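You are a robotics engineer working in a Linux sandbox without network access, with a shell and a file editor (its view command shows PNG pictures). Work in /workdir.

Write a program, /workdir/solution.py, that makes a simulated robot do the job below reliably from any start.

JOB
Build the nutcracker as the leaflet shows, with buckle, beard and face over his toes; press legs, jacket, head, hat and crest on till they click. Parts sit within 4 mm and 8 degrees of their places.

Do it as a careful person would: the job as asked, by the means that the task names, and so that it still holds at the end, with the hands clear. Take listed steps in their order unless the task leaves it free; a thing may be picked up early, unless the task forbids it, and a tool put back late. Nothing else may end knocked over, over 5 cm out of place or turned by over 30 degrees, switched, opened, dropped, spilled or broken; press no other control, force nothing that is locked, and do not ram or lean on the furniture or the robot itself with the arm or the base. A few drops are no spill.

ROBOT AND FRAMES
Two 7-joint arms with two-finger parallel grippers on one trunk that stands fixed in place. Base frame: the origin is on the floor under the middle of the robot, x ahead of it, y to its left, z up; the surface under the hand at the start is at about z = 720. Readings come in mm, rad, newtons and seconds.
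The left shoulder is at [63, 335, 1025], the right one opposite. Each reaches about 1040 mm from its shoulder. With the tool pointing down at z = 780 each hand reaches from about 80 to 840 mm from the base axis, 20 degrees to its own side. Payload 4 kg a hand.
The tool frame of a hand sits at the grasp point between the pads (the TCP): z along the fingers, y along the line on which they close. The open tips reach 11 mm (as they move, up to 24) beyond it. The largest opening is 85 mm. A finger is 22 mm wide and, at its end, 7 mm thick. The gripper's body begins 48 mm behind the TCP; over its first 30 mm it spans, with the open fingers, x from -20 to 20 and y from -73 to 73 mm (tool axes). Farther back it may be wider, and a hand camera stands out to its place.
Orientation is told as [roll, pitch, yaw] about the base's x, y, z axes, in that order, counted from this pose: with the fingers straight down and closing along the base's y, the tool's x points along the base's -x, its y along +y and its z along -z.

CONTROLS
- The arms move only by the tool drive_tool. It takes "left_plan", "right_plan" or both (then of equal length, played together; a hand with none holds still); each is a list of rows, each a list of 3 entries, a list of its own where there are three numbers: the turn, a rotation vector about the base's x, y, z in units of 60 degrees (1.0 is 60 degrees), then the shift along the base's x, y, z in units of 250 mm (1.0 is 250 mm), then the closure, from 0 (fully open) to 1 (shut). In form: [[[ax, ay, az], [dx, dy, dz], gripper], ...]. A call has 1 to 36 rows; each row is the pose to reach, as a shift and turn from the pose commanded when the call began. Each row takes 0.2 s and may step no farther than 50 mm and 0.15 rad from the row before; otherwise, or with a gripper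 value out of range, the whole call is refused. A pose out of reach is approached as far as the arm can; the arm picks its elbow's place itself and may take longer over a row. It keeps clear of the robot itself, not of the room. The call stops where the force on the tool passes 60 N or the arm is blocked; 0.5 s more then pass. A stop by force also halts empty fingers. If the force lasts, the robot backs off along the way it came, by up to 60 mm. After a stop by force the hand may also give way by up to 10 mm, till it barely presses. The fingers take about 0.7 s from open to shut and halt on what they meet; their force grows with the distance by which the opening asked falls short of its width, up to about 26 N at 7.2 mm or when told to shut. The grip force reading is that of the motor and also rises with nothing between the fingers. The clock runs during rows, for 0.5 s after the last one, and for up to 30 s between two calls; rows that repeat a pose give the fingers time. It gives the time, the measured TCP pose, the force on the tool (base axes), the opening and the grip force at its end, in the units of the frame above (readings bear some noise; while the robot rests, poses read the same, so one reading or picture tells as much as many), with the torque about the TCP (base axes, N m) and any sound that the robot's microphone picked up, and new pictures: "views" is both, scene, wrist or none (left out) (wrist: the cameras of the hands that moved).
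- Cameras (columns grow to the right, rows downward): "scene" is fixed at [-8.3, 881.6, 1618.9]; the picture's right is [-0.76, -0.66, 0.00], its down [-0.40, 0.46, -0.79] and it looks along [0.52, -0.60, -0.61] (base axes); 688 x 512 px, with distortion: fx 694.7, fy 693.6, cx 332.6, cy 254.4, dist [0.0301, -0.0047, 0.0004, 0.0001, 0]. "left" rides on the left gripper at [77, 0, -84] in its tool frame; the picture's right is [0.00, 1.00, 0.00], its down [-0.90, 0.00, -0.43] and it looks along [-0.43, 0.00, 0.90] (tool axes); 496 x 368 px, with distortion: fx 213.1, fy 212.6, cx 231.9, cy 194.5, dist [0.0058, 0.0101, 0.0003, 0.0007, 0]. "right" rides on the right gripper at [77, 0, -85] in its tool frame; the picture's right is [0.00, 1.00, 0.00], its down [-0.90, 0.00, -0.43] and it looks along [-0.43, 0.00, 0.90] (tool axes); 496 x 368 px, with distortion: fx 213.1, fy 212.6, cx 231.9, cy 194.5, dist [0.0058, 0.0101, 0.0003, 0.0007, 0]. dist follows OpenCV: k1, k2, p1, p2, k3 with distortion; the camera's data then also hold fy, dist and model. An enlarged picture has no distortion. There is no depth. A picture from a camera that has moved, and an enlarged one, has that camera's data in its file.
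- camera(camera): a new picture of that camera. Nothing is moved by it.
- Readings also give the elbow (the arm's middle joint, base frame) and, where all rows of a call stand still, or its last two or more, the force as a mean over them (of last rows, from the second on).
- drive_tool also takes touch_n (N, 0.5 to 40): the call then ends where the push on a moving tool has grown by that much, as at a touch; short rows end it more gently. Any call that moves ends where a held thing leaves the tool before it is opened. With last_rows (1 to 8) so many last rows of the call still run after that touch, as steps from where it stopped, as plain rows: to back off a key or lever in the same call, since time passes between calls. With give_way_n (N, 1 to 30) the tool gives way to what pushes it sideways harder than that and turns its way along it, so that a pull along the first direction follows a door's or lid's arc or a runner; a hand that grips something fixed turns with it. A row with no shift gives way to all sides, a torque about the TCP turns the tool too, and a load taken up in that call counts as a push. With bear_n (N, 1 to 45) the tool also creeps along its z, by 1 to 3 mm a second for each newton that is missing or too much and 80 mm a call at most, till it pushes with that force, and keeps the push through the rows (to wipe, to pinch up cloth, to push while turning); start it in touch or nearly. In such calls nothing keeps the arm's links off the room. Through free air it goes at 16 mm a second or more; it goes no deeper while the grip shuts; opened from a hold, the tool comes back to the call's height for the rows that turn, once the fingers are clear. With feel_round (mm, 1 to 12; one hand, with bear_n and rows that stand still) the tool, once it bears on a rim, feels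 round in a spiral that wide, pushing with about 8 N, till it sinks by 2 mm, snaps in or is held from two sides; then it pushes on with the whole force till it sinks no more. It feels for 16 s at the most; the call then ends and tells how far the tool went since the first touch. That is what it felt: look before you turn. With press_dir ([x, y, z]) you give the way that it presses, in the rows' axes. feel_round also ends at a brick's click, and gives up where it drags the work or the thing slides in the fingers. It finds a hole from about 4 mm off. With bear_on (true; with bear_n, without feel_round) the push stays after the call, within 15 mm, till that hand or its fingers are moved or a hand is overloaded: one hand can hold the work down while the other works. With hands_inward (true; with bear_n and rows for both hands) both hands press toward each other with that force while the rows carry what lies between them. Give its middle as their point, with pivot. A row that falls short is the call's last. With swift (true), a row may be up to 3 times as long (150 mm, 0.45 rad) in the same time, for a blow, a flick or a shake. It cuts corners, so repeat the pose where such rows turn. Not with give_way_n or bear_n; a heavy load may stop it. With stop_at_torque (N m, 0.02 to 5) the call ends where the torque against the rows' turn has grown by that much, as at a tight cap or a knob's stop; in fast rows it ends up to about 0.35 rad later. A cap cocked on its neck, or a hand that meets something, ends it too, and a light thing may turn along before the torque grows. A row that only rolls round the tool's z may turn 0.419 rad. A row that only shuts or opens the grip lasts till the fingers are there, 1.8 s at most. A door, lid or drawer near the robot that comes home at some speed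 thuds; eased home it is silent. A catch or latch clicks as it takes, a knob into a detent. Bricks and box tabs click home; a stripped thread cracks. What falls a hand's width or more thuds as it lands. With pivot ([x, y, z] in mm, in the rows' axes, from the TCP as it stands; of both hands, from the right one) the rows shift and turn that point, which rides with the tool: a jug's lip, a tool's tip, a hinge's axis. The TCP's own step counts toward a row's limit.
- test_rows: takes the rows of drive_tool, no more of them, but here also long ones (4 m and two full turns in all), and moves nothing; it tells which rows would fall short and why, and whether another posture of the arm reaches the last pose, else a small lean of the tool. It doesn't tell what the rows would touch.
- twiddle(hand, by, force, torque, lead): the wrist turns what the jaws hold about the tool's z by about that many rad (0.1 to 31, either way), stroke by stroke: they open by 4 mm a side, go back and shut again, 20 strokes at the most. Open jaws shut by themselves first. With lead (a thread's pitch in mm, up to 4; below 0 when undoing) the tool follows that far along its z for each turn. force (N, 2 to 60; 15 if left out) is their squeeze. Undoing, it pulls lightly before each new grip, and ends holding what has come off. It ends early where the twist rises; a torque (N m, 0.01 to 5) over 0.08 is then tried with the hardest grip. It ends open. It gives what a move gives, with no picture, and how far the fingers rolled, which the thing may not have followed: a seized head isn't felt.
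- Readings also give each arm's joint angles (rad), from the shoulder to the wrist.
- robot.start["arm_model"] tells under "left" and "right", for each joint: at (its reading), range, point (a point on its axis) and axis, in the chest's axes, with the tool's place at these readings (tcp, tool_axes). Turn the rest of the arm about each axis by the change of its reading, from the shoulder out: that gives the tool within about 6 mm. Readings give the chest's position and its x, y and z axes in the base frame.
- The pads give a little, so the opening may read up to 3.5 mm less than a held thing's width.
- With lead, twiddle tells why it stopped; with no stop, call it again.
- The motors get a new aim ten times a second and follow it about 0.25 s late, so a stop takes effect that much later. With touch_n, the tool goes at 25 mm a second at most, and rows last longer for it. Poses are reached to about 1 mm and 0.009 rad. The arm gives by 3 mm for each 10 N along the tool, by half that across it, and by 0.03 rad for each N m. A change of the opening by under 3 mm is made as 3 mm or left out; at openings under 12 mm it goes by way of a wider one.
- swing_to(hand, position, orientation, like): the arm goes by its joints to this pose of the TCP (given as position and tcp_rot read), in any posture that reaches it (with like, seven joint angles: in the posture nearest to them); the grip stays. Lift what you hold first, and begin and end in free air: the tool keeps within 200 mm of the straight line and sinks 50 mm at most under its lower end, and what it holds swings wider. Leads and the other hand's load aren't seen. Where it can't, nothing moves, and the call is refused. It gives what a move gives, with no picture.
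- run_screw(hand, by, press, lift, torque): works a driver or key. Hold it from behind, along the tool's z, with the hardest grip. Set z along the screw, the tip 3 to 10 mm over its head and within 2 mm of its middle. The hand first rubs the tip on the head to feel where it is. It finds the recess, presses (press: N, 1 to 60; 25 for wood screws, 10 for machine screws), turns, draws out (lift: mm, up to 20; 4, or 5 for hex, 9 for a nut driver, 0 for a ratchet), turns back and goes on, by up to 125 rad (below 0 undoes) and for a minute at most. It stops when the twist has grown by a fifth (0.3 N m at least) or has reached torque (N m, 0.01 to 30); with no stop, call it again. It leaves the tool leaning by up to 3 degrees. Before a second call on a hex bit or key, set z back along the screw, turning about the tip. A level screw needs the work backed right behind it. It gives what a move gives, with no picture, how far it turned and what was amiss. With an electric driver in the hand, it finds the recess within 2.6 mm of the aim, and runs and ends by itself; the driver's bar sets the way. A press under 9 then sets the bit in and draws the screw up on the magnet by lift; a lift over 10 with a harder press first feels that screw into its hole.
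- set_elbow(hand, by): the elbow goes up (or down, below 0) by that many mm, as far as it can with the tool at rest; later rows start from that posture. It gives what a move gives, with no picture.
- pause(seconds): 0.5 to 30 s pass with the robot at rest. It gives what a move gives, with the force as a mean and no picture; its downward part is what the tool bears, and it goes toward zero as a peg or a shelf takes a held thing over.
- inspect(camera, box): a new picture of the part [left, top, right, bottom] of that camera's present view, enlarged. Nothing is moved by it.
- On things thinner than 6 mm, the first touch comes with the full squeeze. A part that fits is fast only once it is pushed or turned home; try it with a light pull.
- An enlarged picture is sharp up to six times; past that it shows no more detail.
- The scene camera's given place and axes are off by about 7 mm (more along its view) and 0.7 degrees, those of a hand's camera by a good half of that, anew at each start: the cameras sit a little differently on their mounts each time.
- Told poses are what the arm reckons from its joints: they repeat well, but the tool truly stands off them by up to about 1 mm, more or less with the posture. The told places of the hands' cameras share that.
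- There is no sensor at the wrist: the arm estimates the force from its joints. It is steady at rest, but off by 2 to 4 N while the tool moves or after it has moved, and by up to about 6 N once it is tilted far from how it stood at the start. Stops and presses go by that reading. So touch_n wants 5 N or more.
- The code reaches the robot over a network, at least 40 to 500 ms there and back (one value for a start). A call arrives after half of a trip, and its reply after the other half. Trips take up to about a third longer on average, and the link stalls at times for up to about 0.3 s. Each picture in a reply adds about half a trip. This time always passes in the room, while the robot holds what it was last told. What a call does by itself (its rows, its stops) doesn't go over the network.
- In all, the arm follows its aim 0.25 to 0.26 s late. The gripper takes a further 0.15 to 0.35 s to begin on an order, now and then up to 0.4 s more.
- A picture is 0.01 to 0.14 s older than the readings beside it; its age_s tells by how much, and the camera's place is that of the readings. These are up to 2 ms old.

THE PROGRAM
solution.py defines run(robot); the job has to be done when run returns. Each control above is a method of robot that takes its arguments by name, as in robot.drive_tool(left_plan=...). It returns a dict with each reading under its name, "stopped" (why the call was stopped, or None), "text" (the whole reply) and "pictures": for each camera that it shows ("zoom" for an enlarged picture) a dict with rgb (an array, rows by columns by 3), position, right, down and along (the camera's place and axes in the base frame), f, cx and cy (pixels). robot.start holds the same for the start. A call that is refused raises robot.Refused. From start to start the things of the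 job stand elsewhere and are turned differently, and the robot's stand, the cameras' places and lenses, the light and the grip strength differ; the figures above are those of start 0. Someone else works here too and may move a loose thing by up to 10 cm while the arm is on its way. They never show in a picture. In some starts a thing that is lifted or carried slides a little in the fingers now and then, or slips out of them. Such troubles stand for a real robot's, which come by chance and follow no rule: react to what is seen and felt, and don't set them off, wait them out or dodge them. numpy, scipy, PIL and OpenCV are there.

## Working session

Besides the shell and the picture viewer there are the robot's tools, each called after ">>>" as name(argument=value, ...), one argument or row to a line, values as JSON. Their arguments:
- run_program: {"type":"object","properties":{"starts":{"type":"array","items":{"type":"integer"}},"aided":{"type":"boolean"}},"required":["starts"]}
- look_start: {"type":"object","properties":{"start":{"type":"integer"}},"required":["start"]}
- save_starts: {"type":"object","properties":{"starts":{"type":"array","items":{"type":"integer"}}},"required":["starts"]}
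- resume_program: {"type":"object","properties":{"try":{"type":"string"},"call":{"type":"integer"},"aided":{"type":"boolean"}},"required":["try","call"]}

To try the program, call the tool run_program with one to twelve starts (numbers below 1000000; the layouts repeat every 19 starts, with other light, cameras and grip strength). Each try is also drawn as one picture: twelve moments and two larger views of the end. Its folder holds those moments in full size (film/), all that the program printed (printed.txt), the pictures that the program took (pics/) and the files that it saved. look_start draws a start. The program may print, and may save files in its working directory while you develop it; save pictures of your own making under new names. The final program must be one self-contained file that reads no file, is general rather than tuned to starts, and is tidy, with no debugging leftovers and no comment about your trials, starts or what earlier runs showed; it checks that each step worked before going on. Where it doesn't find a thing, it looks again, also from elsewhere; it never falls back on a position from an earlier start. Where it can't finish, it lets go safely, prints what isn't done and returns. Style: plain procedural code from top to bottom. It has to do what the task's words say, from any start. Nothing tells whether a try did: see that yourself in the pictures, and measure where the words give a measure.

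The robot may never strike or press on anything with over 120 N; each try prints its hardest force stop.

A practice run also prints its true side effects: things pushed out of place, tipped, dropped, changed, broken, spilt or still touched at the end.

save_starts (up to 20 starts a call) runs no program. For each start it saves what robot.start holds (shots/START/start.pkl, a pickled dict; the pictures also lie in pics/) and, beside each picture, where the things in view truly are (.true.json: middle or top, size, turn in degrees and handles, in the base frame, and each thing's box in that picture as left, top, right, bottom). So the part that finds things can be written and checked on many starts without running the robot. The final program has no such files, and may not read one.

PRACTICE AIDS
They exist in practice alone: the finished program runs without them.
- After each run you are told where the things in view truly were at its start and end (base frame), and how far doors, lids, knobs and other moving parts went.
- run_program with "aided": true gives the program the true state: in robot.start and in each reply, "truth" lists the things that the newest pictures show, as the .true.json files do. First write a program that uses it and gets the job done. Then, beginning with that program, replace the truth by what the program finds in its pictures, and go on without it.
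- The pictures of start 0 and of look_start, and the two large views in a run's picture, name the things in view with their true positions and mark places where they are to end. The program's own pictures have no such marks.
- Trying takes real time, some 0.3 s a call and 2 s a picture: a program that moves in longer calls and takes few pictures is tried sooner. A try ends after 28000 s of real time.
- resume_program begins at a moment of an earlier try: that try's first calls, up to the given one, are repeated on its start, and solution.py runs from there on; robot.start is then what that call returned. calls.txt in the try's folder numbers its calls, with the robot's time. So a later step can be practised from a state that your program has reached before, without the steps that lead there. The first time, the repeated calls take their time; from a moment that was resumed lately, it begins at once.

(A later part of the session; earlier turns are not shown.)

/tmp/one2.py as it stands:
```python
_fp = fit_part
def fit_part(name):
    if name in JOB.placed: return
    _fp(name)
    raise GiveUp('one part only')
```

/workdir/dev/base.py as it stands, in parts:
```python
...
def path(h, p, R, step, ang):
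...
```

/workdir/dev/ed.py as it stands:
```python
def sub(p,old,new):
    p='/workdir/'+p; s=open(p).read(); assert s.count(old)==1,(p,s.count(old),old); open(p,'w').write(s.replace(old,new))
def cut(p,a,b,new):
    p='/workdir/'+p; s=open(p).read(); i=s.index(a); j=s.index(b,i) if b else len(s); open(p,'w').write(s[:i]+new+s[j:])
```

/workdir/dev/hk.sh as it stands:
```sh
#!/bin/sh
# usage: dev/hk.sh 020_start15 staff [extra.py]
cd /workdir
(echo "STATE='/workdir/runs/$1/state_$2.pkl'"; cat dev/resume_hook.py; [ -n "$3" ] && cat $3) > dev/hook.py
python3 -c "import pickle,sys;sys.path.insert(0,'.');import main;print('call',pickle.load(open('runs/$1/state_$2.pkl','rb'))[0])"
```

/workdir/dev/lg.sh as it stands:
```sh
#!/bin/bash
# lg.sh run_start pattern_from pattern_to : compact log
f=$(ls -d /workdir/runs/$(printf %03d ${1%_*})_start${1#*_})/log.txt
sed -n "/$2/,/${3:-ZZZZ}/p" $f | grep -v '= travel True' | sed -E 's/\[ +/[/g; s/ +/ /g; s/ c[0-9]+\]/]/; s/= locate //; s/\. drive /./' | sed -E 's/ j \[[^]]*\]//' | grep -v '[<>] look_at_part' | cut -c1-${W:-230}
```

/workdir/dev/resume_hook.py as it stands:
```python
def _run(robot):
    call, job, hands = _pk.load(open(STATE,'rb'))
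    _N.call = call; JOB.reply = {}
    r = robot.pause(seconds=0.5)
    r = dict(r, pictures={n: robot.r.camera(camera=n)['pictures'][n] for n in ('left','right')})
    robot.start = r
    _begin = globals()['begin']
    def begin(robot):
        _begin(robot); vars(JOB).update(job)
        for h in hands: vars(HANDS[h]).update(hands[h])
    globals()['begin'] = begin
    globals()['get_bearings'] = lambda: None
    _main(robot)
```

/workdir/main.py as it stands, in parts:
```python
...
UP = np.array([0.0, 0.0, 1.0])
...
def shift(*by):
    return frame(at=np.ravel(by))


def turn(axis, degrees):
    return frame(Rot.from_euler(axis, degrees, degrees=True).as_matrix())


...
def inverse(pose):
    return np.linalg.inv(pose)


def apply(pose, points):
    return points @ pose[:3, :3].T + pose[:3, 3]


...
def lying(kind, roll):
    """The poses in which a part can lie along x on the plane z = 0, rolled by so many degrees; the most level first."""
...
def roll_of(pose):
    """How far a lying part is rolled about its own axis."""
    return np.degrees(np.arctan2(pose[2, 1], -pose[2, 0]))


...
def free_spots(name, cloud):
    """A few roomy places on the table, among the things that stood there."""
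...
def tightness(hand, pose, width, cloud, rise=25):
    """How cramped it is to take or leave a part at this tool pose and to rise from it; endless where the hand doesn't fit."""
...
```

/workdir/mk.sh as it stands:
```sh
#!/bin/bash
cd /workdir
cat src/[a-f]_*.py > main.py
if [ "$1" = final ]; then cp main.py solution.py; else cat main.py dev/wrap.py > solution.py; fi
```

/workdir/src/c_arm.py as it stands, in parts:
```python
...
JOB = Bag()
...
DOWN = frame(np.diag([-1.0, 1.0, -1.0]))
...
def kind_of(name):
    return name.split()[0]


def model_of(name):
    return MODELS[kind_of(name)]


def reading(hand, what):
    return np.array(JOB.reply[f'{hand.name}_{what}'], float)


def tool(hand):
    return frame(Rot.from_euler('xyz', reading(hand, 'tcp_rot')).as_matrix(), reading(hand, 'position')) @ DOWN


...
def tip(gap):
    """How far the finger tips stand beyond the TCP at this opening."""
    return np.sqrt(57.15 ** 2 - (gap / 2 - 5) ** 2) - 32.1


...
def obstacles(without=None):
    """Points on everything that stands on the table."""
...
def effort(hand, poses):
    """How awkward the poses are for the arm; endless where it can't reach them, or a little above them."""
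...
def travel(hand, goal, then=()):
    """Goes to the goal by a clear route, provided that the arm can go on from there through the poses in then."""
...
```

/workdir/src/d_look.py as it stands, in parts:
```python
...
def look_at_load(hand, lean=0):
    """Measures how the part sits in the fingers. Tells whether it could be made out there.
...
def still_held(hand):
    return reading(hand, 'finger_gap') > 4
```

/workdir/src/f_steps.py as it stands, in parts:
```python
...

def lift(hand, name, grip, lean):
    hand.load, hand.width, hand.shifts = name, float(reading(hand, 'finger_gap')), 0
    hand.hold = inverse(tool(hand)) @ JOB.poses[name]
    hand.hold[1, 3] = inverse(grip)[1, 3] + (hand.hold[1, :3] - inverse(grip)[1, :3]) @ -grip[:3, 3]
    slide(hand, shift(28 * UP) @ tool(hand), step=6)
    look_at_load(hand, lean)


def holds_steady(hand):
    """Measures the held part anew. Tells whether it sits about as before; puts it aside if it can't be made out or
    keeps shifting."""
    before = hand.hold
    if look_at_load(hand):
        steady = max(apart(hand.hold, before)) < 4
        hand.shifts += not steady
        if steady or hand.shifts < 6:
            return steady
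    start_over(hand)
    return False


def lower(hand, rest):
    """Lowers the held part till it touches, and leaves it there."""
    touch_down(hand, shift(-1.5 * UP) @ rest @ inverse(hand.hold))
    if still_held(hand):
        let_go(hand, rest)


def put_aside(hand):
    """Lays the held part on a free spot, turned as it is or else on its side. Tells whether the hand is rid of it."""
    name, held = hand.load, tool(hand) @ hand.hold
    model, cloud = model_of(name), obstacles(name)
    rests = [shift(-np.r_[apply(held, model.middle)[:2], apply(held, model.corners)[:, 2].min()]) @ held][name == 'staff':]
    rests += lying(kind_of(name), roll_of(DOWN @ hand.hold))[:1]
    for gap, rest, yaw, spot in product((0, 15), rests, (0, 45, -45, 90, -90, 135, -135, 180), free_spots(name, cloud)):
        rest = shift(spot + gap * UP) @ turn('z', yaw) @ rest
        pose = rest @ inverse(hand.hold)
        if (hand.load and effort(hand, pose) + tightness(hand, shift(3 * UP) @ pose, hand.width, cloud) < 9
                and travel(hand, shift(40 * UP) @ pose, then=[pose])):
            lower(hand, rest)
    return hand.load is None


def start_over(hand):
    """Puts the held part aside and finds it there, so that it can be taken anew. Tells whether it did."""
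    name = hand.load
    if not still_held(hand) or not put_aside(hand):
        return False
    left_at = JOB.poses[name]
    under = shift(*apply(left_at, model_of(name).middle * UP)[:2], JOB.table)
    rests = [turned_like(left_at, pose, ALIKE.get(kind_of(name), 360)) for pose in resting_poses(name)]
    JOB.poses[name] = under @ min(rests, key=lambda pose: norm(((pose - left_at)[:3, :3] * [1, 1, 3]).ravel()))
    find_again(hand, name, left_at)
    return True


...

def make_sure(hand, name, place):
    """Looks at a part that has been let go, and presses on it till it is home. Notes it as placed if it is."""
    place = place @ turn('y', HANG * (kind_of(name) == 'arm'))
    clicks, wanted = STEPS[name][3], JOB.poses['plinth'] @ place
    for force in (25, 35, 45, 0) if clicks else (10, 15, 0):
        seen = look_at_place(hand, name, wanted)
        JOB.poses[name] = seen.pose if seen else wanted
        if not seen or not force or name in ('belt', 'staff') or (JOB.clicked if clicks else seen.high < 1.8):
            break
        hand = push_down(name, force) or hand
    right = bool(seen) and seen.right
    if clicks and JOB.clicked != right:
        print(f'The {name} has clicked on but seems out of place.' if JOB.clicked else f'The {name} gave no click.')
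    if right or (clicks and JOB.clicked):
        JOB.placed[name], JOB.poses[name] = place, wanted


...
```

```bash
cd /workdir && grep -E '^\[(16[6-9]|17[0-9]|18[0-2]) ' runs/056_start443/log.txt | grep -v locate | cut -c1-230 | sed 's/ j \[[^]]*\]//' ; echo; grep -E '^\[(26[7-9]|27[0-6]|43[1-9]|44[0-4]) ' runs/054_start427/log.txt | grep -v locate | cut -c1-230 | sed 's/ j \[[^]]*\]//'
```

```text
[166 t290 c71]   . drive r 16 {'touch_n': 10} [ 659.6 -192.8  754. ] F [-1.6 -1.4  1.8] gap 81.3 
[166 t296 c71]   > look_at_part right jacket False
[167 t296 c71]   < look_at_part True
[168 t296 c71]   . drive r 1  [ 659.1 -192.7  754.2] F [-2.2 -1.   1.1] gap 67.7 
[169 t298 c71]   . drive r 6  [ 660.  -193.2  782.9] F [-1.3  0.   4.4] gap 22.4 ['stopped in row 6 (right hand): the held thing left the tool; the commanded pose is now the measured one']
[170 t300 c71]   . pause l 0 {'seconds': 1} [430.1 600.  999.7] F [-1.7  0.3  0.9] gap 66.3 
[171 t302 c72]   = look_at_load False hold [-41.6   1.8 -42. ]zyz[  -0.3   49.9 -179.5]
[171 t302 c74]  = plan jacket right w67.7 lean0 tilt 50 at [ 692.1 -220.2  778.8] goal None end [ 695. -225.  720.][  0.   0. 105.]
[171 t302 c74]  > set_down right
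[173 t302 c74]    . drive r 20  [ 679.2 -219.7  809.9] F [-0.1 -1.5  2.5] gap 0.0 ['stopped in row 14 (right hand): the held thing left the tool; the commanded pose is now the measured one']
[174 t310 c74]    . pause l 0 {'seconds': 1} [430.1 600.  999.8] F [-1.5 -0.7  0.6] gap 66.3 
[174 t311 c74]   = travel False right
[174 t311 c74]  > lose right
[175 t311 c74]   . drive r 8  [ 661.4 -181.6  859.7] F [ 1.8 -1.   0.3] gap 0.0 
[176 t314 c74]   . drive r 1  [ 661.4 -181.9  859.4] F [ 1.8 -1.   0.3] gap 85.3 
[177 t316 c74]   . pause l 0 {'seconds': 2} [430.1 600.  999.8] F [-1.5 -0.6  0.5] gap 66.3 
[177 t319 c74]   > look_at_part right jacket True
[178 t319 c83]   < look_at_part True
[178 t319 c83]  = plan jacket right w55.9 lean0 tilt 32 at [ 669.4 -211.2  761.8] goal 0 end [640.1 122.2 851. ][  0.    0.  112.8]
[178 t319 c83]  > take jacket
[180 t319 c83]    . drive r 5  [ 637.9 -197.8  817.3] F [ 0.7 -0.4  2.3] gap 70.0 
[180 t331 c83]   = travel True right
[180 t331 c83]   > look_at_part right jacket True
[181 t331 c90]   < look_at_part True
[182 t331 c90]   . drive r 16 {'touch_n': 10} [ 670.4 -211.9  761.9] F [0.6 0.2 2.3] gap 70.0 
[182 t343 c90]   > look_at_part right jacket False

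[268 t424 c92]    . drive r 26  [ 715.8 -357.   810.6] F [-0.8 -1.2 -1.3] gap 14.0 ['stopped in row 26 (right hand): the held thing left the tool; the commanded pose is now the measured one']
[268 t432 c92]   = travel False right
[268 t432 c93]  = plan jacket right w66.4 lean0 tilt 50 at [ 764.9 -283.   783. ] goal None end [ 770.  -275.   720.6][   0.    0. -120.]
[268 t432 c93]  > set_down right
[270 t432 c93]    . drive r 4  [ 765.4 -284.4  811.2] F [-2.5 -2.2  3.3] gap 14.0 
[270 t436 c93]   = travel True right
[270 t436 c93]   > holds_steady right
[271 t436 c95]    = look_at_load False hold [-41.2   2.5 -47.7]zyz[  -3.4   49.5 -177.8]
[271 t436 c95]    > put_aside right
[273 t436 c95]      . drive r 5  [ 710.4 -354.3  820.1] F [-0.7  0.3 -2.5] gap 14.0 
[273 t439 c95]     = travel True right
[274 t439 c95]     . drive r 17 {'touch_n': 7.5} [ 710.8 -354.6  810.8] F [-1.4 -0.4 -1.6] gap 14.0 ["stopped in row 7 (right hand): the force on the tool changed by as much as was asked; the
[275 t441 c95]     . drive r 1  [ 711.  -354.7  810.8] F [-1.3 -0.3 -1.4] gap 80.9 
[276 t443 c95]     . drive r 8  [ 684.2 -396.6  853.6] F [-0.6 -0.2 -1. ] gap 80.9 
[276 t445 c95]    < put_aside True
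[431 t734 c162]   . drive r 2  [ 696.6 -144.   754.5] F [-2.  -0.8 -0.4] gap 70.3 
[432 t736 c162]   . drive r 1  [ 696.5 -143.9  754.9] F [-1.7 -1.  -0.6] gap 55.2 
[433 t738 c162]   . drive r 6  [ 697.5 -144.6  786.5] F [-0.8  0.4  0.5] gap 6.7 ['stopped in row 6 (right hand): the held thing left the tool; the commanded pose is now the measured one']
[434 t740 c164]   = look_at_load False hold [-13.6   0.1 -31.9][ 0.4 24.9  0.7]
[434 t740 c164]  = plan hat right w55.2 lean0 tilt 25 at [645.6  76.1 994.2] goal 0 end [646.7  76.2 959.6][0.  0.  4.4]
[434 t740 c164]  > put_on right hat False
[436 t740 c164]    . drive r 24  [696.9 -44.9 991.1] F [-2.4  0.  -0.9] gap 6.7 
[437 t748 c164]    . drive r 18  [ 696.8   53.1 1059.2] F [-0.4 -2.  -0.8] gap 6.7 
[438 t753 c164]    . drive r 8  [ 713.2   79.7 1030.4] F [-0.7 -0.6 -0.7] gap 6.7 
[438 t755 c164]   = travel True right
[438 t755 c164]   > holds_steady right
[439 t755 c166]    = look_at_load False hold [-13.6   0.1 -31.9][ 0.4 24.9  0.7]
[439 t755 c166]    > put_aside right
[441 t755 c166]      . drive r 18  [ 644.2 -100.3  795.1] F [ 0.1 -0.9 -0.3] gap 6.7 
[441 t761 c166]     = travel True right
[442 t761 c166]     . drive r 18 {'touch_n': 7.5} [644.2 -99.8 786.8] F [-1.6 -1.1  1.8] gap 6.7 ["stopped in row 7 (right hand): the force on the tool changed by as much as was asked; the commanded
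[443 t764 c166]     . drive r 2  [ 643.9 -100.1  788. ] F [-1.7 -0.2  0.3] gap 6.7 
[444 t765 c166]     . drive r 1  [ 644.1 -100.1  788. ] F [-2.  -0.5  0.5] gap 69.7 
```

```bash
cd /workdir && python3 - <<'E'
import sys; sys.path.insert(0,'dev')
from ed import *
sub('src/d_look.py','''    return reading(hand, 'finger_gap') > 4
''','''    return reading(hand, 'finger_gap') > 4


def dangles(hand):
    """Whether the load has slipped till the closing fingers caught it again by a thin piece."""
    return still_held(hand) and reading(hand, 'finger_gap') < 0.6 * hand.width
''')
sub('src/f_steps.py','''def lift(hand, name, grip, lean):
''','''def lift(hand, name, grip, lean):
    """Lifts the gripped part a little and measures it in the fingers; puts it back if it doesn't sit well there."""
''')
sub('src/f_steps.py','''    look_at_load(hand, lean)
''','''    if still_held(hand) and (dangles(hand) or not look_at_load(hand, lean)):
        JOB.shunned.append((hand, tool(hand)))
        lower(hand, JOB.poses[name])
''')
sub('src/f_steps.py','''    if look_at_load(hand):
        steady''','''    if not dangles(hand) and look_at_load(hand):
        steady''')
cut('src/f_steps.py','def put_aside','def start_over','''def note_dangling(hand):
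    """Takes the load to hang from the finger tips by its top, and measures it there."""
    now, hand.width = tool(hand), float(reading(hand, 'finger_gap'))
    top = apply(now @ hand.hold, model_of(hand.load).corners)[:, 2].max()
    sag = max(top - apply(now, tip(hand.width) * UP)[2] - 6, 0)
    hand.hold = inverse(now) @ shift(-sag * UP) @ now @ hand.hold
    look_at_load(hand)


def put_aside(hand):
    """Lays the held part on a free spot, turned as it is or else on its side. Tells whether the hand is rid of it."""
    if dangles(hand):
        note_dangling(hand)
    name, held = hand.load, tool(hand) @ hand.hold
    model, cloud = model_of(name), obstacles(name)
    rests = [shift(-np.r_[apply(held, model.middle)[:2], apply(held, model.corners)[:, 2].min()]) @ held][name == 'staff':]
    rests += lying(kind_of(name), roll_of(DOWN @ hand.hold))[:1]
    for gap, rest, yaw, spot in product((0, 15), rests, (0, 45, -45, 90, -90, 135, -135, 180), free_spots(name, cloud)):
        if hand.load is None or not still_held(hand) or dangles(hand):
            break
        rest = shift(spot + gap * UP) @ turn('z', yaw) @ rest
        pose = rest @ inverse(hand.hold)
        if (effort(hand, pose) + tightness(hand, shift(3 * UP) @ pose, hand.width, cloud) < 9
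                and travel(hand, shift(40 * UP) @ pose, then=[pose])):
            lower(hand, rest)
    return hand.load is None


''')
sub('src/f_steps.py','''                make_sure(hand, name, place)
            continue
''','''                make_sure(hand, name, place)
            continue
        if hand and dangles(hand):
            start_over(hand)
            continue
''')
E
./mk.sh; cat dev/hook_drop.py
```

```text
_rng = np.random.default_rng(int(_N.robot.start['pictures']['left']['rgb'].sum()))
_todo = {name: _rng.uniform(20, 480) for name in STEPS if _rng.random() < 0.3}
_over = {name: _rng.uniform(-7, 7, 3) * [1, 1, 0] + [0, 0, 4] for name in STEPS if _rng.random() < 0.15}
_drive = drive
_N.fake = None
def _drop(hand, poses):
    _log('DROP', hand.load, _d(tool(hand) @ hand.hold))
    hand.opening = min(85, hand.width + 12); _drive(hand, poses); _drive(hand, [tool(hand)] * 2)
    _N.fake = hand
def drive(hand, poses, **options):
    poses = list(poses)
    if hand.load in _todo and not {'touch_n', 'bear_n'} & set(options) and still_held(hand):
        steps = np.cumsum(norm(np.diff([tool(hand)[:3, 3]] + [p[:3, 3] for p in poses], axis=0)))
        if steps[-1] > _todo[hand.load]:
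            i = int(np.searchsorted(steps, _todo.pop(hand.load)))
            if i: _drive(hand, poses[:i], **options)
            _drop(hand, poses[i:i + 2])
            return False
        _todo[hand.load] -= steps[-1]
    return _drive(hand, poses, **options)
_holds_steady = holds_steady
def holds_steady(hand):
    if hand.load in _over and still_held(hand) and any(apart(tool(hand) @ hand.hold, shift(hover(hand.load) * UP) @ JOB.poses['plinth'] @ p)[0] < 5 for p in free_places(hand.load)):
        slide(hand, shift(_over.pop(hand.load)) @ tool(hand))
        _drop(hand, [tool(hand)])
    return _holds_steady(hand)
_still_held = still_held
def still_held(hand):
    return _still_held(hand) and _N.fake is not hand
_lose = lose
def lose(hand):
    _N.fake = None
    return _lose(hand)
```

```bash
cd /workdir && dev/hk.sh 056_start449 head /tmp/one2.py
```

```text
call 285
```

>>> resume_program(
  try="056_start449",
  call=285,
  aided=true,
)

```text
start 449: the program ran to its end; ended at 532 s after 57 calls; force stops 0; side effects: none; picture: runs/057_start449/film.png
truly, at the start (base frame, mm): nutcracker plinth middle [664.0, 26.0, 738.0], turned -81.0 degrees; coat skirt middle [615.0, 196.0, 746.0], turned -77.0 degrees; buckled belt middle [692.0, 429.0, 746.0], turned -82.0 degrees; sleeved arm middle [774.0, 363.0, 795.0], turned -82.0 degrees; sleeved arm middle [765.0, 426.0, 795.0], turned 98.0 degrees; parade staff middle [635.0, 416.0, 810.0], turned -82.0 degrees; booted leg middle [619.0, 312.0, 780.0], turned -82.0 degrees; booted leg middle [679.0, 321.0, 780.0], turned -82.0 degrees; braided jacket middle [718.0, -390.0, 747.0], turned -139.0 degrees; painted head middle [662.0, -160.0, 746.0], turned 75.0 degrees; tall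 hat middle [808.0, -234.0, 744.0], turned 14.0 degrees; hat crest middle [825.0, -320.0, 729.0], turned 174.0 degrees; nutcracker parts board middle [695.0, 384.0, 775.0], turned -82.0 degrees; nutcracker leaflet middle [866.0, 30.0, 853.0], turned -91.0 degrees
truly, at the end (base frame, mm): nutcracker plinth middle [665.0, 26.0, 738.0], turned -82.0 degrees; coat skirt middle [664.0, 26.0, 838.0], turned -82.0 degrees; buckled belt middle [663.0, 26.0, 846.0], turned -82.0 degrees; sleeved arm middle [668.0, -5.0, 874.0], turned -82.0 degrees; sleeved arm middle [660.0, 57.0, 874.0], turned 98.0 degrees; parade staff middle [635.0, 416.0, 810.0], turned -82.0 degrees; booted leg middle [667.0, 12.0, 784.0], turned -127.0 degrees; booted leg middle [663.0, 40.0, 784.0], turned -112.0 degrees; braided jacket middle [669.0, 27.0, 890.0], turned -82.0 degrees; painted head middle [661.0, 26.0, 944.0], turned -82.0 degrees; tall hat middle [808.0, -234.0, 744.0], turned 14.0 degrees; hat crest middle [825.0, -320.0, 729.0], turned 174.0 degrees; nutcracker parts board middle [695.0, 384.0, 775.0], turned -82.0 degrees
Stopped: one part only. Not done: hat, crest, staff.
```

```bash
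cd /workdir; rm -f dev/hook.py; W=170 dev/lg.sh 57_449 'fit_part head' | head -40
```

```text
[286 t433] > fit_part head
[286 t433] = plan head right w47.9 lean0 tilt 12 at [660. -158.9 755.6] goal 0 end [663.9 26.4 916.8][0. 0. -81.2]
[286 t433] > take head
[286 t433] > park left
[288 t433] .l 8 [489.7 362.7 985.3] F [0.5 3.1 -2.9] gap 36.0 
[289 t440] .l 8 [429.4 600.1 998.9] F [-0.5 0.3 -1.8] gap 36.0 
[291 t442] .r 10 [671.5 -165.3 819.3] F [-1. 1.9 -0.6] gap 62.4 
[292 t445] f1 p1 head q0.83 e0.91 c0.73 n3 [659.1 -158.2 720.3][-0.1 -0.3 75.2] ERR [-1. 1.2 -0.2] yaw 0 tilt 0/0
[292 t445] f2 p1 head q0.83 e0.91 c0.73 n39 [659.1 -158.2 720.3][-0.1 -0.3 75.2] ERR [-1. 1.2 -0.2] yaw 0 tilt 0/0
[293 t445] .r 16 {'touch_n': 10} [659.7 -159.9 756.1] F [0.5 2.3 -2.5] gap 62.4 
[294 t451] f3 p2 head q0.87 e0.88 c0.86 n3 [659. -158.1 720.1][-0.1 -0.3 75.4] ERR [-1.2 1.3 -0.4] yaw 0 tilt 0/0
[295 t451] .r 2 [660. -158.3 755.6] F [-0.5 3.1 -2.6] gap 62.4 
[296 t454] .r 1 [660.1 -158.5 755.9] F [-0.5 3. -2.3] gap 48.0 
[297 t455] .r 6 [661.4 -158.2 787.8] F [1. 0.6 -1.6] gap 30.0 ['stopped in row 6 (right hand): the held thing left the tool; the commanded pose is now the measured one']
[298 t458] . pause l 0 {'seconds': 1} [429.5 600.1 999.2] F [-1.1 -0.6 -1.3] gap 36.0 
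[299 t459] f4 p3 head q0.32 e0.25 c0.45 n1 [660.5 -157.7 751.7][0.1 -0.3 75.1] ERR [-3.6 -5.3 30.2] yaw 3 tilt 0/4
[299 t459] f5 p3 head q0.41 e0.29 c0.67 n170 [667. -160.4 734.2][-17.7 3.5 74.7] ERR [-4.6 -4.2 12. ] yaw 3 tilt 18/4
[299 t459] f6 p3 head q0.61 e0.52 c0.79 n96 [661.2 -159. 733.5][11.4 7.1 80.5] ERR [2.8 -4.1 10.9] yaw 9 tilt 13/4
[299 t459] = look_at_load False hold [-6.1 0.2 -35.3][-11.3 3.4 -74.7]
[300 t459] .r 15 {'touch_n': 7.5} [661.2 -158.6 787.5] F [-0.4 2.1 -0.4] gap 30.0 ["stopped in row 3 (right hand): the force on the tool changed by as much as was asked; 
[301 t462] .r 1 [661.2 -158.6 787.4] F [-1.4 2.4 -1.5] gap 62.4 
[302 t463] .r 8 [672.2 -165.7 851.7] F [-0.4 1.5 -3.1] gap 62.4 
[302 t466] = plan head right w48.0 lean0 tilt 25 at [660.1 -160.3 755.3] goal 0 end [663.9 26.4 916.8][0. 0. -81.2]
[302 t466] > take head
[304 t466] .r 4 [673.7 -184.3 813.1] F [-1. 3.3 -1.6] gap 62.4 
[305 t467] f7 p4 head q0.90 e0.91 c0.88 n3 [663.2 -149.9 720.2][-0. -0.4 73.9] ERR [-1. 2.4 -0.3] yaw 2 tilt 0/0
[305 t467] f8 p4 head q0.86 e0.85 c0.87 n39 [663.2 -149.9 720.3][-0. -0.4 71.6] ERR [-1. 2.3 -0.2] yaw -0 tilt 0/0
[305 t467] = plan head right w48.0 lean0 tilt 25 at [664.2 -152.3 755.5] goal 0 end [663.9 26.4 916.8][0. 0. -81.2]
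[305 t467] > take head
[307 t467] .r 3 [676.7 -177.5 814.4] F [-1. 1.1 -3.1] gap 62.4 
[308 t471] f9 p5 head q0.90 e0.92 c0.89 n3 [663.4 -150.1 720.3][-0. -0.4 73.9] ERR [-0.7 2.1 -0.2] yaw 2 tilt 0/0
[308 t471] f10 p5 head q0.90 e0.92 c0.89 n39 [663.4 -150.1 720.3][-0. -0.4 73.9] ERR [-0.7 2.1 -0.2] yaw 2 tilt 0/0
[309 t471] .r 17 {'touch_n': 10} [664.3 -151.9 755.7] F [0. 1.5 -2. ] gap 62.4 
[310 t477] f11 p6 head q0.88 e0.93 c0.81 n3 [663. -149.7 720.1][-0. -0.5 74. ] ERR [-1.2 2.6 -0.4] yaw 2 tilt 1/0
[311 t477] .r 1 [664.4 -152.1 756. ] F [0.5 1.8 -2.2] gap 47.6 
[312 t481] .r 6 [664.2 -152.1 784. ] F [-1.8 3.2 -4. ] gap 47.6 
[313 t482] f12 p7 head q0.87 e0.90 c0.82 n1 [663.4 -149.1 748. ][-0.2 -0.5 74. ] ERR [-0.9 2.1 0.5] yaw 2 tilt 1/0
[313 t482] = look_at_load True hold [-12.7 -0.7 -33.8][-18.7 17.1 -47.8]
[313 t482] = plan head right w47.6 lean0 tilt 25 at [661.9 28.4 952.8] goal 0 end [663.9 26.4 916.8][0. 0. -81.2]
[313 t482] > put_on right head False
```

```bash
cd /workdir && sed -i 's/< 0.6 \* hand.width/< 0.75 * hand.width/' src/d_look.py && ./mk.sh && ls dev/hook.py; cat > dev/ok.py <<'E'
"""Checks final truth lines pasted in a file? no: reads last truth pickle of runs."""
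E
rm dev/ok.py; cat runs/056_start443/printed.txt | tail -3; ls runs/056_start443/film | tail -3
```

```text
The jacket slipped out of the right hand.
The nutcracker is built.

09_741s.png
10_876s.png
11_977s.pngls: cannot access 'dev/hook.py': No such file or directory
```

>>> run_program(
  starts=[452,453,454,455,456,457,458,459,460,461,462,463],
  aided=true,
)

```text
start 452: the program ran to its end; ended at 713 s after 453 calls; force stops 0; side effects: none; picture: runs/058_start452/film.png
truly, at the start (base frame, mm): nutcracker plinth middle [627.0, 18.0, 738.0], turned -117.0 degrees; coat skirt middle [765.0, -437.0, 746.0], turned 30.0 degrees; buckled belt middle [786.0, 368.0, 746.0], turned -106.0 degrees; sleeved arm middle [833.0, 275.0, 795.0], turned -106.0 degrees; sleeved arm middle [851.0, 336.0, 795.0], turned 74.0 degrees; parade staff middle [728.0, 380.0, 810.0], turned -106.0 degrees; booted leg middle [672.0, 292.0, 780.0], turned -106.0 degrees; booted leg middle [729.0, 275.0, 780.0], turned -106.0 degrees; braided jacket middle [586.0, -237.0, 747.0], turned 119.0 degrees; painted head middle [683.0, -338.0, 746.0], turned -18.0 degrees; tall hat middle [634.0, -120.0, 744.0], turned -62.0 degrees; hat crest middle [704.0, -118.0, 729.0], turned -76.0 degrees; nutcracker parts board middle [770.0, 326.0, 775.0], turned -106.0 degrees
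truly, at the end (base frame, mm): nutcracker plinth middle [627.0, 18.0, 738.0], turned -117.0 degrees; coat skirt middle [627.0, 18.0, 838.0], turned 62.0 degrees; buckled belt middle [626.0, 19.0, 846.0], turned -117.0 degrees; sleeved arm middle [612.0, -10.0, 874.0], turned -118.0 degrees; sleeved arm middle [642.0, 46.0, 874.0], turned 62.0 degrees; parade staff middle [624.0, 72.0, 812.0], turned -102.0 degrees; booted leg middle [620.0, 5.0, 784.0], turned 168.0 degrees; booted leg middle [634.0, 31.0, 784.0], turned -149.0 degrees; braided jacket middle [632.0, 16.0, 890.0], turned -118.0 degrees; painted head middle [624.0, 20.0, 944.0], turned -117.0 degrees; tall hat middle [627.0, 18.0, 984.0], turned -120.0 degrees; hat crest middle [627.0, 18.0, 1014.0], turned -84.0 degrees
The nutcracker is built.

start 453: the program ran to its end; ended at 2085 s after 1227 calls; force stops 0; side effects: none; picture: runs/058_start453/film.png
truly, at the start (base frame, mm): nutcracker plinth middle [636.0, 218.0, 738.0], turned -15.0 degrees; coat skirt middle [687.0, 82.0, 746.0], turned -117.0 degrees; buckled belt middle [715.0, 482.0, 746.0], turned -105.0 degrees; sleeved arm middle [764.0, 390.0, 795.0], turned -105.0 degrees; sleeved arm middle [780.0, 451.0, 795.0], turned 75.0 degrees; parade staff middle [657.0, 492.0, 810.0], turned -105.0 degrees; booted leg middle [602.0, 403.0, 780.0], turned -105.0 degrees; booted leg middle [661.0, 387.0, 780.0], turned -105.0 degrees; braided jacket middle [614.0, -361.0, 747.0], turned 96.0 degrees; painted head middle [637.0, -97.0, 746.0], turned -9.0 degrees; tall hat middle [845.0, -217.0, 744.0], turned 76.0 degrees; hat crest middle [694.0, 7.0, 729.0], turned 164.0 degrees; nutcracker parts board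 middle [700.0, 439.0, 775.0], turned -105.0 degrees
truly, at the end (base frame, mm): nutcracker plinth middle [636.0, 218.0, 738.0], turned -15.0 degrees; coat skirt middle [636.0, 218.0, 838.0], turned 163.0 degrees; buckled belt middle [635.0, 217.0, 846.0], turned -17.0 degrees; sleeved arm middle [764.0, 390.0, 795.0], turned -105.0 degrees; sleeved arm middle [780.0, 451.0, 795.0], turned 75.0 degrees; parade staff middle [657.0, 492.0, 810.0], turned -105.0 degrees; booted leg middle [650.0, 214.0, 784.0], turned 137.0 degrees; booted leg middle [622.0, 222.0, 784.0], turned -1.0 degrees; braided jacket middle [638.0, 223.0, 890.0], turned -18.0 degrees; painted head middle [637.0, -97.0, 746.0], turned -9.0 degrees; hat crest middle [630.0, 157.0, 729.0], turned -52.0 degrees; nutcracker parts board middle [700.0, 439.0, 775.0], turned -105.0 degrees; nutcracker leaflet middle [866.0, 99.0, 853.0], turned -90.0 degrees
The jacket slipped out of the right hand.
The jacket slipped out of the right hand.
Stopped: the arm 1 would not go on. Not done: arm 1, arm 2, head, hat, crest, staff.
Stopped: the left arm finds no way back.

start 454: the program ran to its end; ended at 654 s after 402 calls; force stops 0; side effects: none; picture: runs/058_start454/film.png
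truly, at the start (base frame, mm): nutcracker plinth middle [632.0, 140.0, 738.0], turned -110.0 degrees; coat skirt middle [612.0, -113.0, 746.0], turned 102.0 degrees; buckled belt middle [671.0, 446.0, 746.0], turned -96.0 degrees; sleeved arm middle [734.0, 362.0, 795.0], turned -96.0 degrees; sleeved arm middle [740.0, 425.0, 795.0], turned 84.0 degrees; parade staff middle [612.0, 447.0, 810.0], turned -96.0 degrees; booted leg middle [571.0, 350.0, 780.0], turned -96.0 degrees; booted leg middle [631.0, 344.0, 780.0], turned -96.0 degrees; braided jacket middle [602.0, -208.0, 758.0], turned -107.0 degrees; painted head middle [725.0, -239.0, 746.0], turned 126.0 degrees; tall hat middle [841.0, -242.0, 744.0], turned -165.0 degrees; hat crest middle [799.0, -387.0, 729.0], turned -129.0 degrees; nutcracker parts board middle [662.0, 401.0, 775.0], turned -96.0 degrees; nutcracker leaflet middle [846.0, 39.0, 853.0], turned -96.0 degrees
truly, at the end (base frame, mm): nutcracker plinth middle [632.0, 140.0, 738.0], turned -110.0 degrees; coat skirt middle [632.0, 140.0, 838.0], turned -111.0 degrees; buckled belt middle [631.0, 140.0, 846.0], turned -111.0 degrees; sleeved arm middle [621.0, 110.0, 874.0], turned -111.0 degrees; sleeved arm middle [643.0, 169.0, 874.0], turned 69.0 degrees; parade staff middle [622.0, 194.0, 812.0], turned -64.0 degrees; booted leg middle [627.0, 126.0, 784.0], turned -170.0 degrees; booted leg middle [637.0, 154.0, 784.0], turned -126.0 degrees; braided jacket middle [636.0, 138.0, 890.0], turned -111.0 degrees; painted head middle [629.0, 141.0, 944.0], turned -111.0 degrees; nutcracker parts board middle [662.0, 401.0, 775.0], turned -96.0 degrees
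The nutcracker is built.

start 455: the program ran to its end; ended at 700 s after 434 calls; force stops 0; side effects: none; picture: runs/058_start455/film.png
truly, at the start (base frame, mm): nutcracker plinth middle [652.0, 159.0, 738.0], turned 163.0 degrees; coat skirt middle [620.0, -35.0, 746.0], turned -86.0 degrees; buckled belt middle [761.0, 472.0, 746.0], turned -87.0 degrees; sleeved arm middle [836.0, 399.0, 795.0], turned -87.0 degrees; sleeved arm middle [833.0, 462.0, 795.0], turned 93.0 degrees; parade staff middle [703.0, 463.0, 810.0], turned -87.0 degrees; booted leg middle [678.0, 362.0, 780.0], turned -87.0 degrees; booted leg middle [738.0, 365.0, 780.0], turned -87.0 degrees; braided jacket middle [606.0, -224.0, 747.0], turned 25.0 degrees; painted head middle [692.0, -378.0, 746.0], turned -19.0 degrees; tall hat middle [781.0, -247.0, 744.0], turned -37.0 degrees; hat crest middle [643.0, -142.0, 729.0], turned 25.0 degrees; nutcracker leaflet middle [858.0, 67.0, 853.0], turned -91.0 degrees; nutcracker parts board middle [760.0, 426.0, 775.0], turned -87.0 degrees
truly, at the end (base frame, mm): nutcracker plinth middle [652.0, 159.0, 738.0], turned 163.0 degrees; coat skirt middle [652.0, 158.0, 838.0], turned -16.0 degrees; buckled belt middle [653.0, 160.0, 846.0], turned 165.0 degrees; sleeved arm middle [622.0, 167.0, 874.0], turned 164.0 degrees; sleeved arm middle [683.0, 150.0, 874.0], turned -16.0 degrees; parade staff middle [704.0, 175.0, 813.0], turned -123.0 degrees; booted leg middle [638.0, 163.0, 784.0], turned 179.0 degrees; booted leg middle [666.0, 154.0, 784.0], turned -17.0 degrees; braided jacket middle [651.0, 154.0, 890.0], turned 164.0 degrees; painted head middle [653.0, 162.0, 944.0], turned 163.0 degrees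; tall hat middle [652.0, 158.0, 984.0], turned -38.0 degrees; hat crest middle [652.0, 158.0, 1013.0], turned -94.0 degrees
The nutcracker is built.

start 456: the program ran to its end; ended at 579 s after 286 calls; force stops 0; side effects: none; picture: runs/058_start456/film.png
truly, at the start (base frame, mm): nutcracker plinth middle [642.0, 133.0, 738.0], turned 151.0 degrees; coat skirt middle [625.0, -17.0, 746.0], turned 1.0 degrees; buckled belt middle [693.0, 403.0, 746.0], turned -97.0 degrees; sleeved arm middle [754.0, 318.0, 795.0], turned -97.0 degrees; sleeved arm middle [762.0, 381.0, 795.0], turned 83.0 degrees; parade staff middle [634.0, 405.0, 810.0], turned -97.0 degrees; booted leg middle [592.0, 309.0, 780.0], turned -97.0 degrees; booted leg middle [652.0, 302.0, 780.0], turned -97.0 degrees; braided jacket middle [641.0, -351.0, 747.0], turned 136.0 degrees; painted head middle [761.0, -334.0, 746.0], turned -55.0 degrees; tall hat middle [676.0, -111.0, 744.0], turned 117.0 degrees; hat crest middle [584.0, -220.0, 729.0], turned -123.0 degrees; nutcracker parts board middle [684.0, 359.0, 775.0], turned -97.0 degrees
truly, at the end (base frame, mm): nutcracker plinth middle [642.0, 133.0, 738.0], turned 151.0 degrees; coat skirt middle [656.0, 205.0, 768.0], turned -161.0 degrees; buckled belt middle [662.0, 211.0, 766.0], turned -161.0 degrees; sleeved arm middle [577.0, 32.0, 730.0], turned -94.0 degrees; sleeved arm middle [762.0, 381.0, 795.0], turned 83.0 degrees; parade staff middle [634.0, 405.0, 810.0], turned -97.0 degrees; booted leg middle [629.0, 140.0, 784.0], turned 166.0 degrees; booted leg middle [655.0, 126.0, 784.0], turned -29.0 degrees; braided jacket middle [684.0, 248.0, 757.0], turned -161.0 degrees; painted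 head middle [761.0, -334.0, 746.0], turned -55.0 degrees; tall hat middle [676.0, -111.0, 744.0], turned 117.0 degrees; hat crest middle [584.0, -220.0, 729.0], turned -123.0 degrees; nutcracker parts board middle [684.0, 359.0, 775.0], turned -97.0 degrees
Stopped: the plinth is nowhere to be seen. Not done: arm 1, arm 2, head, hat, crest, staff.

start 457: the program ran to its end; ended at 625 s after 407 calls; force stops 0; side effects: none; picture: runs/058_start457/film.png
truly, at the start (base frame, mm): nutcracker plinth middle [658.0, 146.0, 738.0], turned -90.0 degrees; coat skirt middle [694.0, -16.0, 746.0], turned 64.0 degrees; buckled belt middle [664.0, 490.0, 746.0], turned -83.0 degrees; sleeved arm middle [744.0, 423.0, 795.0], turned -83.0 degrees; sleeved arm middle [736.0, 486.0, 795.0], turned 97.0 degrees; parade staff middle [606.0, 478.0, 810.0], turned -83.0 degrees; booted leg middle [588.0, 375.0, 780.0], turned -83.0 degrees; booted leg middle [648.0, 383.0, 780.0], turned -83.0 degrees; braided jacket middle [875.0, -240.0, 747.0], turned -23.0 degrees; painted head middle [595.0, -302.0, 746.0], turned 147.0 degrees; tall hat middle [594.0, -20.0, 744.0], turned 95.0 degrees; hat crest middle [759.0, -179.0, 729.0], turned -132.0 degrees; nutcracker parts board middle [665.0, 445.0, 775.0], turned -83.0 degrees; nutcracker leaflet middle [870.0, 72.0, 853.0], turned -90.0 degrees
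truly, at the end (base frame, mm): nutcracker plinth middle [658.0, 146.0, 738.0], turned -90.0 degrees; coat skirt middle [658.0, 146.0, 838.0], turned 91.0 degrees; buckled belt middle [656.0, 146.0, 846.0], turned -89.0 degrees; sleeved arm middle [657.0, 177.0, 874.0], turned 91.0 degrees; sleeved arm middle [658.0, 114.0, 874.0], turned -89.0 degrees; parade staff middle [629.0, 191.0, 813.0], turned -60.0 degrees; booted leg middle [658.0, 132.0, 784.0], turned -151.0 degrees; booted leg middle [658.0, 161.0, 784.0], turned -121.0 degrees; braided jacket middle [663.0, 146.0, 890.0], turned -89.0 degrees; painted head middle [654.0, 146.0, 944.0], turned -88.0 degrees; tall hat middle [658.0, 146.0, 984.0], turned 35.0 degrees; hat crest middle [658.0, 146.0, 1013.0], turned -91.0 degrees; nutcracker parts board middle [665.0, 445.0, 775.0], turned -83.0 degrees
The nutcracker is built.

start 458: the program ran to its end; ended at 691 s after 377 calls; force stops 0; side effects: none; picture: runs/058_start458/film.png
truly, at the start (base frame, mm): nutcracker plinth middle [649.0, -31.0, 738.0], turned 141.0 degrees; coat skirt middle [670.0, -231.0, 746.0], turned 24.0 degrees; buckled belt middle [681.0, 320.0, 746.0], turned -70.0 degrees; sleeved arm middle [774.0, 272.0, 795.0], turned -70.0 degrees; sleeved arm middle [752.0, 331.0, 795.0], turned 110.0 degrees; parade staff middle [628.0, 295.0, 810.0], turned -70.0 degrees; booted leg middle [634.0, 191.0, 780.0], turned -70.0 degrees; booted leg middle [690.0, 211.0, 780.0], turned -70.0 degrees; braided jacket middle [791.0, -387.0, 747.0], turned 75.0 degrees; painted head middle [603.0, -345.0, 746.0], turned -59.0 degrees; tall hat middle [687.0, -443.0, 744.0], turned 168.0 degrees; hat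 crest middle [605.0, -466.0, 729.0], turned -8.0 degrees; nutcracker parts board middle [693.0, 276.0, 775.0], turned -70.0 degrees; nutcracker leaflet middle [850.0, -78.0, 853.0], turned -91.0 degrees
truly, at the end (base frame, mm): nutcracker plinth middle [651.0, -31.0, 738.0], turned 141.0 degrees; coat skirt middle [651.0, -31.0, 838.0], turned -39.0 degrees; buckled belt middle [652.0, -30.0, 846.0], turned 141.0 degrees; sleeved arm middle [675.0, -51.0, 874.0], turned -39.0 degrees; sleeved arm middle [626.0, -11.0, 874.0], turned 141.0 degrees; parade staff middle [704.0, -35.0, 813.0], turned 138.0 degrees; booted leg middle [639.0, -22.0, 784.0], turned -115.0 degrees; booted leg middle [662.0, -40.0, 784.0], turned -70.0 degrees; braided jacket middle [648.0, -34.0, 890.0], turned 141.0 degrees; painted head middle [653.0, -28.0, 944.0], turned 142.0 degrees; tall hat middle [651.0, -31.0, 984.0], turned -21.0 degrees; hat crest middle [651.0, -31.0, 1013.0], turned -101.0 degrees
The nutcracker is built.

start 459: the program ran to its end; ended at 579 s after 389 calls; force stops 0; side effects: none; picture: runs/058_start459/film.png
truly, at the start (base frame, mm): nutcracker plinth middle [640.0, 36.0, 738.0], turned 61.0 degrees; coat skirt middle [643.0, -105.0, 746.0], turned 15.0 degrees; buckled belt middle [733.0, 363.0, 746.0], turned -96.0 degrees; sleeved arm middle [796.0, 279.0, 795.0], turned -96.0 degrees; sleeved arm middle [803.0, 342.0, 795.0], turned 84.0 degrees; parade staff middle [674.0, 364.0, 810.0], turned -96.0 degrees; booted leg middle [634.0, 268.0, 780.0], turned -96.0 degrees; booted leg middle [693.0, 261.0, 780.0], turned -96.0 degrees; braided jacket middle [577.0, -205.0, 758.0], turned -90.0 degrees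; painted head middle [669.0, -366.0, 746.0], turned -129.0 degrees; tall hat middle [778.0, -337.0, 744.0], turned -108.0 degrees; hat crest middle [608.0, -292.0, 729.0], turned -170.0 degrees; nutcracker leaflet middle [833.0, -38.0, 853.0], turned -91.0 degrees; nutcracker parts board middle [725.0, 318.0, 775.0], turned -96.0 degrees
truly, at the end (base frame, mm): nutcracker plinth middle [640.0, 36.0, 738.0], turned 61.0 degrees; coat skirt middle [640.0, 35.0, 838.0], turned 60.0 degrees; buckled belt middle [641.0, 35.0, 846.0], turned 60.0 degrees; sleeved arm middle [624.0, 8.0, 874.0], turned -120.0 degrees; sleeved arm middle [656.0, 63.0, 874.0], turned 60.0 degrees; parade staff middle [642.0, -19.0, 812.0], turned -62.0 degrees; booted leg middle [647.0, 48.0, 784.0], turned 165.0 degrees; booted leg middle [633.0, 23.0, 784.0], turned 76.0 degrees; braided jacket middle [636.0, 38.0, 890.0], turned 60.0 degrees; painted head middle [643.0, 34.0, 944.0], turned 59.0 degrees; tall hat middle [640.0, 36.0, 984.0], turned -65.0 degrees; hat crest middle [640.0, 36.0, 1014.0], turned -85.0 degrees
The nutcracker is built.

start 460: the program ran to its end; ended at 751 s after 414 calls; force stops 0; side effects: none; picture: runs/058_start460/film.png
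truly, at the start (base frame, mm): nutcracker plinth middle [679.0, 127.0, 738.0], turned 82.0 degrees; coat skirt middle [682.0, -10.0, 746.0], turned -165.0 degrees; buckled belt middle [682.0, 457.0, 746.0], turned -85.0 degrees; sleeved arm middle [761.0, 388.0, 795.0], turned -85.0 degrees; sleeved arm middle [755.0, 451.0, 795.0], turned 95.0 degrees; parade staff middle [624.0, 447.0, 810.0], turned -85.0 degrees; booted leg middle [604.0, 344.0, 780.0], turned -85.0 degrees; booted leg middle [664.0, 350.0, 780.0], turned -85.0 degrees; braided jacket middle [592.0, -128.0, 747.0], turned -118.0 degrees; painted head middle [818.0, -272.0, 746.0], turned 3.0 degrees; tall hat middle [689.0, -169.0, 744.0], turned 83.0 degrees; hat crest middle [879.0, -201.0, 729.0], turned -175.0 degrees; nutcracker parts board middle [683.0, 412.0, 775.0], turned -85.0 degrees; nutcracker leaflet middle [860.0, 60.0, 853.0], turned -86.0 degrees
truly, at the end (base frame, mm): nutcracker plinth middle [679.0, 127.0, 738.0], turned 82.0 degrees; coat skirt middle [679.0, 127.0, 838.0], turned -98.0 degrees; buckled belt middle [681.0, 127.0, 846.0], turned 83.0 degrees; sleeved arm middle [683.0, 158.0, 874.0], turned 83.0 degrees; sleeved arm middle [675.0, 95.0, 874.0], turned -97.0 degrees; parade staff middle [700.0, 74.0, 813.0], turned 37.0 degrees; booted leg middle [681.0, 141.0, 784.0], turned 171.0 degrees; booted leg middle [677.0, 113.0, 784.0], turned -82.0 degrees; braided jacket middle [675.0, 127.0, 890.0], turned 83.0 degrees; painted head middle [683.0, 126.0, 944.0], turned 83.0 degrees; tall hat middle [679.0, 127.0, 984.0], turned 76.0 degrees; hat crest middle [679.0, 127.0, 1013.0], turned -88.0 degrees; nutcracker parts board middle [683.0, 412.0,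 775.0], turned -84.0 degrees
The nutcracker is built.

start 461: the program ran to its end; ended at 697 s after 351 calls; force stops 0; side effects: none; picture: runs/058_start461/film.png
truly, at the start (base frame, mm): nutcracker plinth middle [653.0, 155.0, 738.0], turned 93.0 degrees; coat skirt middle [707.0, -48.0, 746.0], turned -92.0 degrees; buckled belt middle [664.0, 387.0, 746.0], turned -90.0 degrees; sleeved arm middle [735.0, 311.0, 795.0], turned -90.0 degrees; sleeved arm middle [735.0, 374.0, 795.0], turned 90.0 degrees; parade staff middle [605.0, 383.0, 810.0], turned -90.0 degrees; booted leg middle [575.0, 283.0, 780.0], turned -90.0 degrees; booted leg middle [635.0, 282.0, 780.0], turned -90.0 degrees; braided jacket middle [621.0, -408.0, 747.0], turned -157.0 degrees; painted head middle [624.0, -92.0, 746.0], turned -108.0 degrees; tall hat middle [798.0, -313.0, 744.0], turned 137.0 degrees; hat crest middle [675.0, -292.0, 729.0], turned 64.0 degrees; nutcracker parts board middle [660.0, 342.0, 775.0], turned -90.0 degrees
truly, at the end (base frame, mm): nutcracker plinth middle [653.0, 155.0, 738.0], turned 93.0 degrees; coat skirt middle [653.0, 155.0, 838.0], turned -87.0 degrees; buckled belt middle [654.0, 154.0, 846.0], turned 93.0 degrees; sleeved arm middle [716.0, 242.0, 732.0], turned 73.0 degrees; sleeved arm middle [735.0, 374.0, 795.0], turned 90.0 degrees; parade staff middle [605.0, 382.0, 810.0], turned -90.0 degrees; booted leg middle [653.0, 169.0, 784.0], turned -177.0 degrees; booted leg middle [654.0, 140.0, 784.0], turned 92.0 degrees; braided jacket middle [649.0, 155.0, 890.0], turned 93.0 degrees; painted head middle [624.0, -92.0, 746.0], turned -108.0 degrees; tall hat middle [798.0, -313.0, 744.0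], turned 137.0 degrees; hat crest middle [675.0, -292.0, 729.0], turned 64.0 degrees; nutcracker parts board middle [660.0, 342.0, 775.0], turned -90.0 degrees
solution.py:2094: UserWarning: Gimbal lock detected. Setting third angle to zero since it is not possible to uniquely determine all angles.
  if show is not None: _log('=', name, show(r, *a, **k))
Stopped: no grip takes the arm 1 to its place. Not done: arm 1, arm 2, head, hat, crest, staff.

start 462: the program ran to its end; ended at 781 s after 461 calls; force stops 0; side effects: none; picture: runs/058_start462/film.png
truly, at the start (base frame, mm): nutcracker plinth middle [640.0, 123.0, 738.0], turned 113.0 degrees; coat skirt middle [635.0, -15.0, 746.0], turned -122.0 degrees; buckled belt middle [697.0, 510.0, 746.0], turned -100.0 degrees; sleeved arm middle [753.0, 422.0, 795.0], turned -100.0 degrees; sleeved arm middle [765.0, 485.0, 795.0], turned 80.0 degrees; parade staff middle [638.0, 516.0, 810.0], turned -100.0 degrees; booted leg middle [591.0, 423.0, 780.0], turned -100.0 degrees; booted leg middle [650.0, 412.0, 780.0], turned -100.0 degrees; braided jacket middle [669.0, -176.0, 747.0], turned 101.0 degrees; painted head middle [562.0, -283.0, 746.0], turned -160.0 degrees; tall hat middle [810.0, -160.0, 744.0], turned -115.0 degrees; hat crest middle [697.0, -346.0, 729.0], turned -153.0 degrees; nutcracker parts board middle [685.0, 467.0, 775.0], turned -100.0 degrees
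truly, at the end (base frame, mm): nutcracker plinth middle [641.0, 123.0, 738.0], turned 113.0 degrees; coat skirt middle [640.0, 123.0, 838.0], turned -67.0 degrees; buckled belt middle [641.0, 124.0, 846.0], turned 113.0 degrees; sleeved arm middle [628.0, 152.0, 874.0], turned 113.0 degrees; sleeved arm middle [652.0, 94.0, 874.0], turned -67.0 degrees; parade staff middle [685.0, 91.0, 812.0], turned 20.0 degrees; booted leg middle [635.0, 136.0, 784.0], turned -171.0 degrees; booted leg middle [646.0, 110.0, 784.0], turned -97.0 degrees; braided jacket middle [636.0, 121.0, 890.0], turned 113.0 degrees; painted head middle [643.0, 125.0, 944.0], turned 113.0 degrees; tall hat middle [640.0, 123.0, 984.0], turned -114.0 degrees; hat crest middle [640.0, 123.0, 1013.0], turned -85.0 degrees; nutcracker parts board middle [685.0, 467.0, 775.0], turned -100.0 degrees
The hat slipped out of the right hand.
The nutcracker is built.

start 463: the program ran to its end; ended at 647 s after 388 calls; force stops 0; side effects: none; picture: runs/058_start463/film.png
truly, at the start (base frame, mm): nutcracker plinth middle [667.0, 135.0, 738.0], turned -64.0 degrees; coat skirt middle [666.0, -279.0, 746.0], turned -128.0 degrees; buckled belt middle [706.0, 415.0, 746.0], turned -106.0 degrees; sleeved arm middle [754.0, 322.0, 795.0], turned -106.0 degrees; sleeved arm middle [771.0, 383.0, 795.0], turned 74.0 degrees; parade staff middle [649.0, 427.0, 810.0], turned -106.0 degrees; booted leg middle [592.0, 339.0, 780.0], turned -106.0 degrees; booted leg middle [650.0, 322.0, 780.0], turned -106.0 degrees; braided jacket middle [662.0, -110.0, 747.0], turned 118.0 degrees; painted head middle [703.0, -470.0, 746.0], turned 43.0 degrees; tall hat middle [778.0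, -299.0, 744.0], turned -56.0 degrees; hat crest middle [751.0, -387.0, 729.0], turned 22.0 degrees; nutcracker parts board middle [690.0, 373.0, 775.0], turned -106.0 degrees
truly, at the end (base frame, mm): nutcracker plinth middle [667.0, 135.0, 738.0], turned -64.0 degrees; coat skirt middle [667.0, 136.0, 838.0], turned -65.0 degrees; buckled belt middle [666.0, 135.0, 846.0], turned -65.0 degrees; sleeved arm middle [654.0, 164.0, 874.0], turned 115.0 degrees; sleeved arm middle [680.0, 107.0, 874.0], turned -65.0 degrees; parade staff middle [621.0, 165.0, 812.0], turned -19.0 degrees; booted leg middle [674.0, 122.0, 784.0], turned -139.0 degrees; booted leg middle [661.0, 148.0, 784.0], turned -140.0 degrees; braided jacket middle [672.0, 138.0, 890.0], turned -65.0 degrees; painted head middle [664.0, 134.0, 944.0], turned -66.0 degrees; nutcracker parts board middle [690.0, 373.0, 775.0], turned -106.0 degrees
The nutcracker is built.
```

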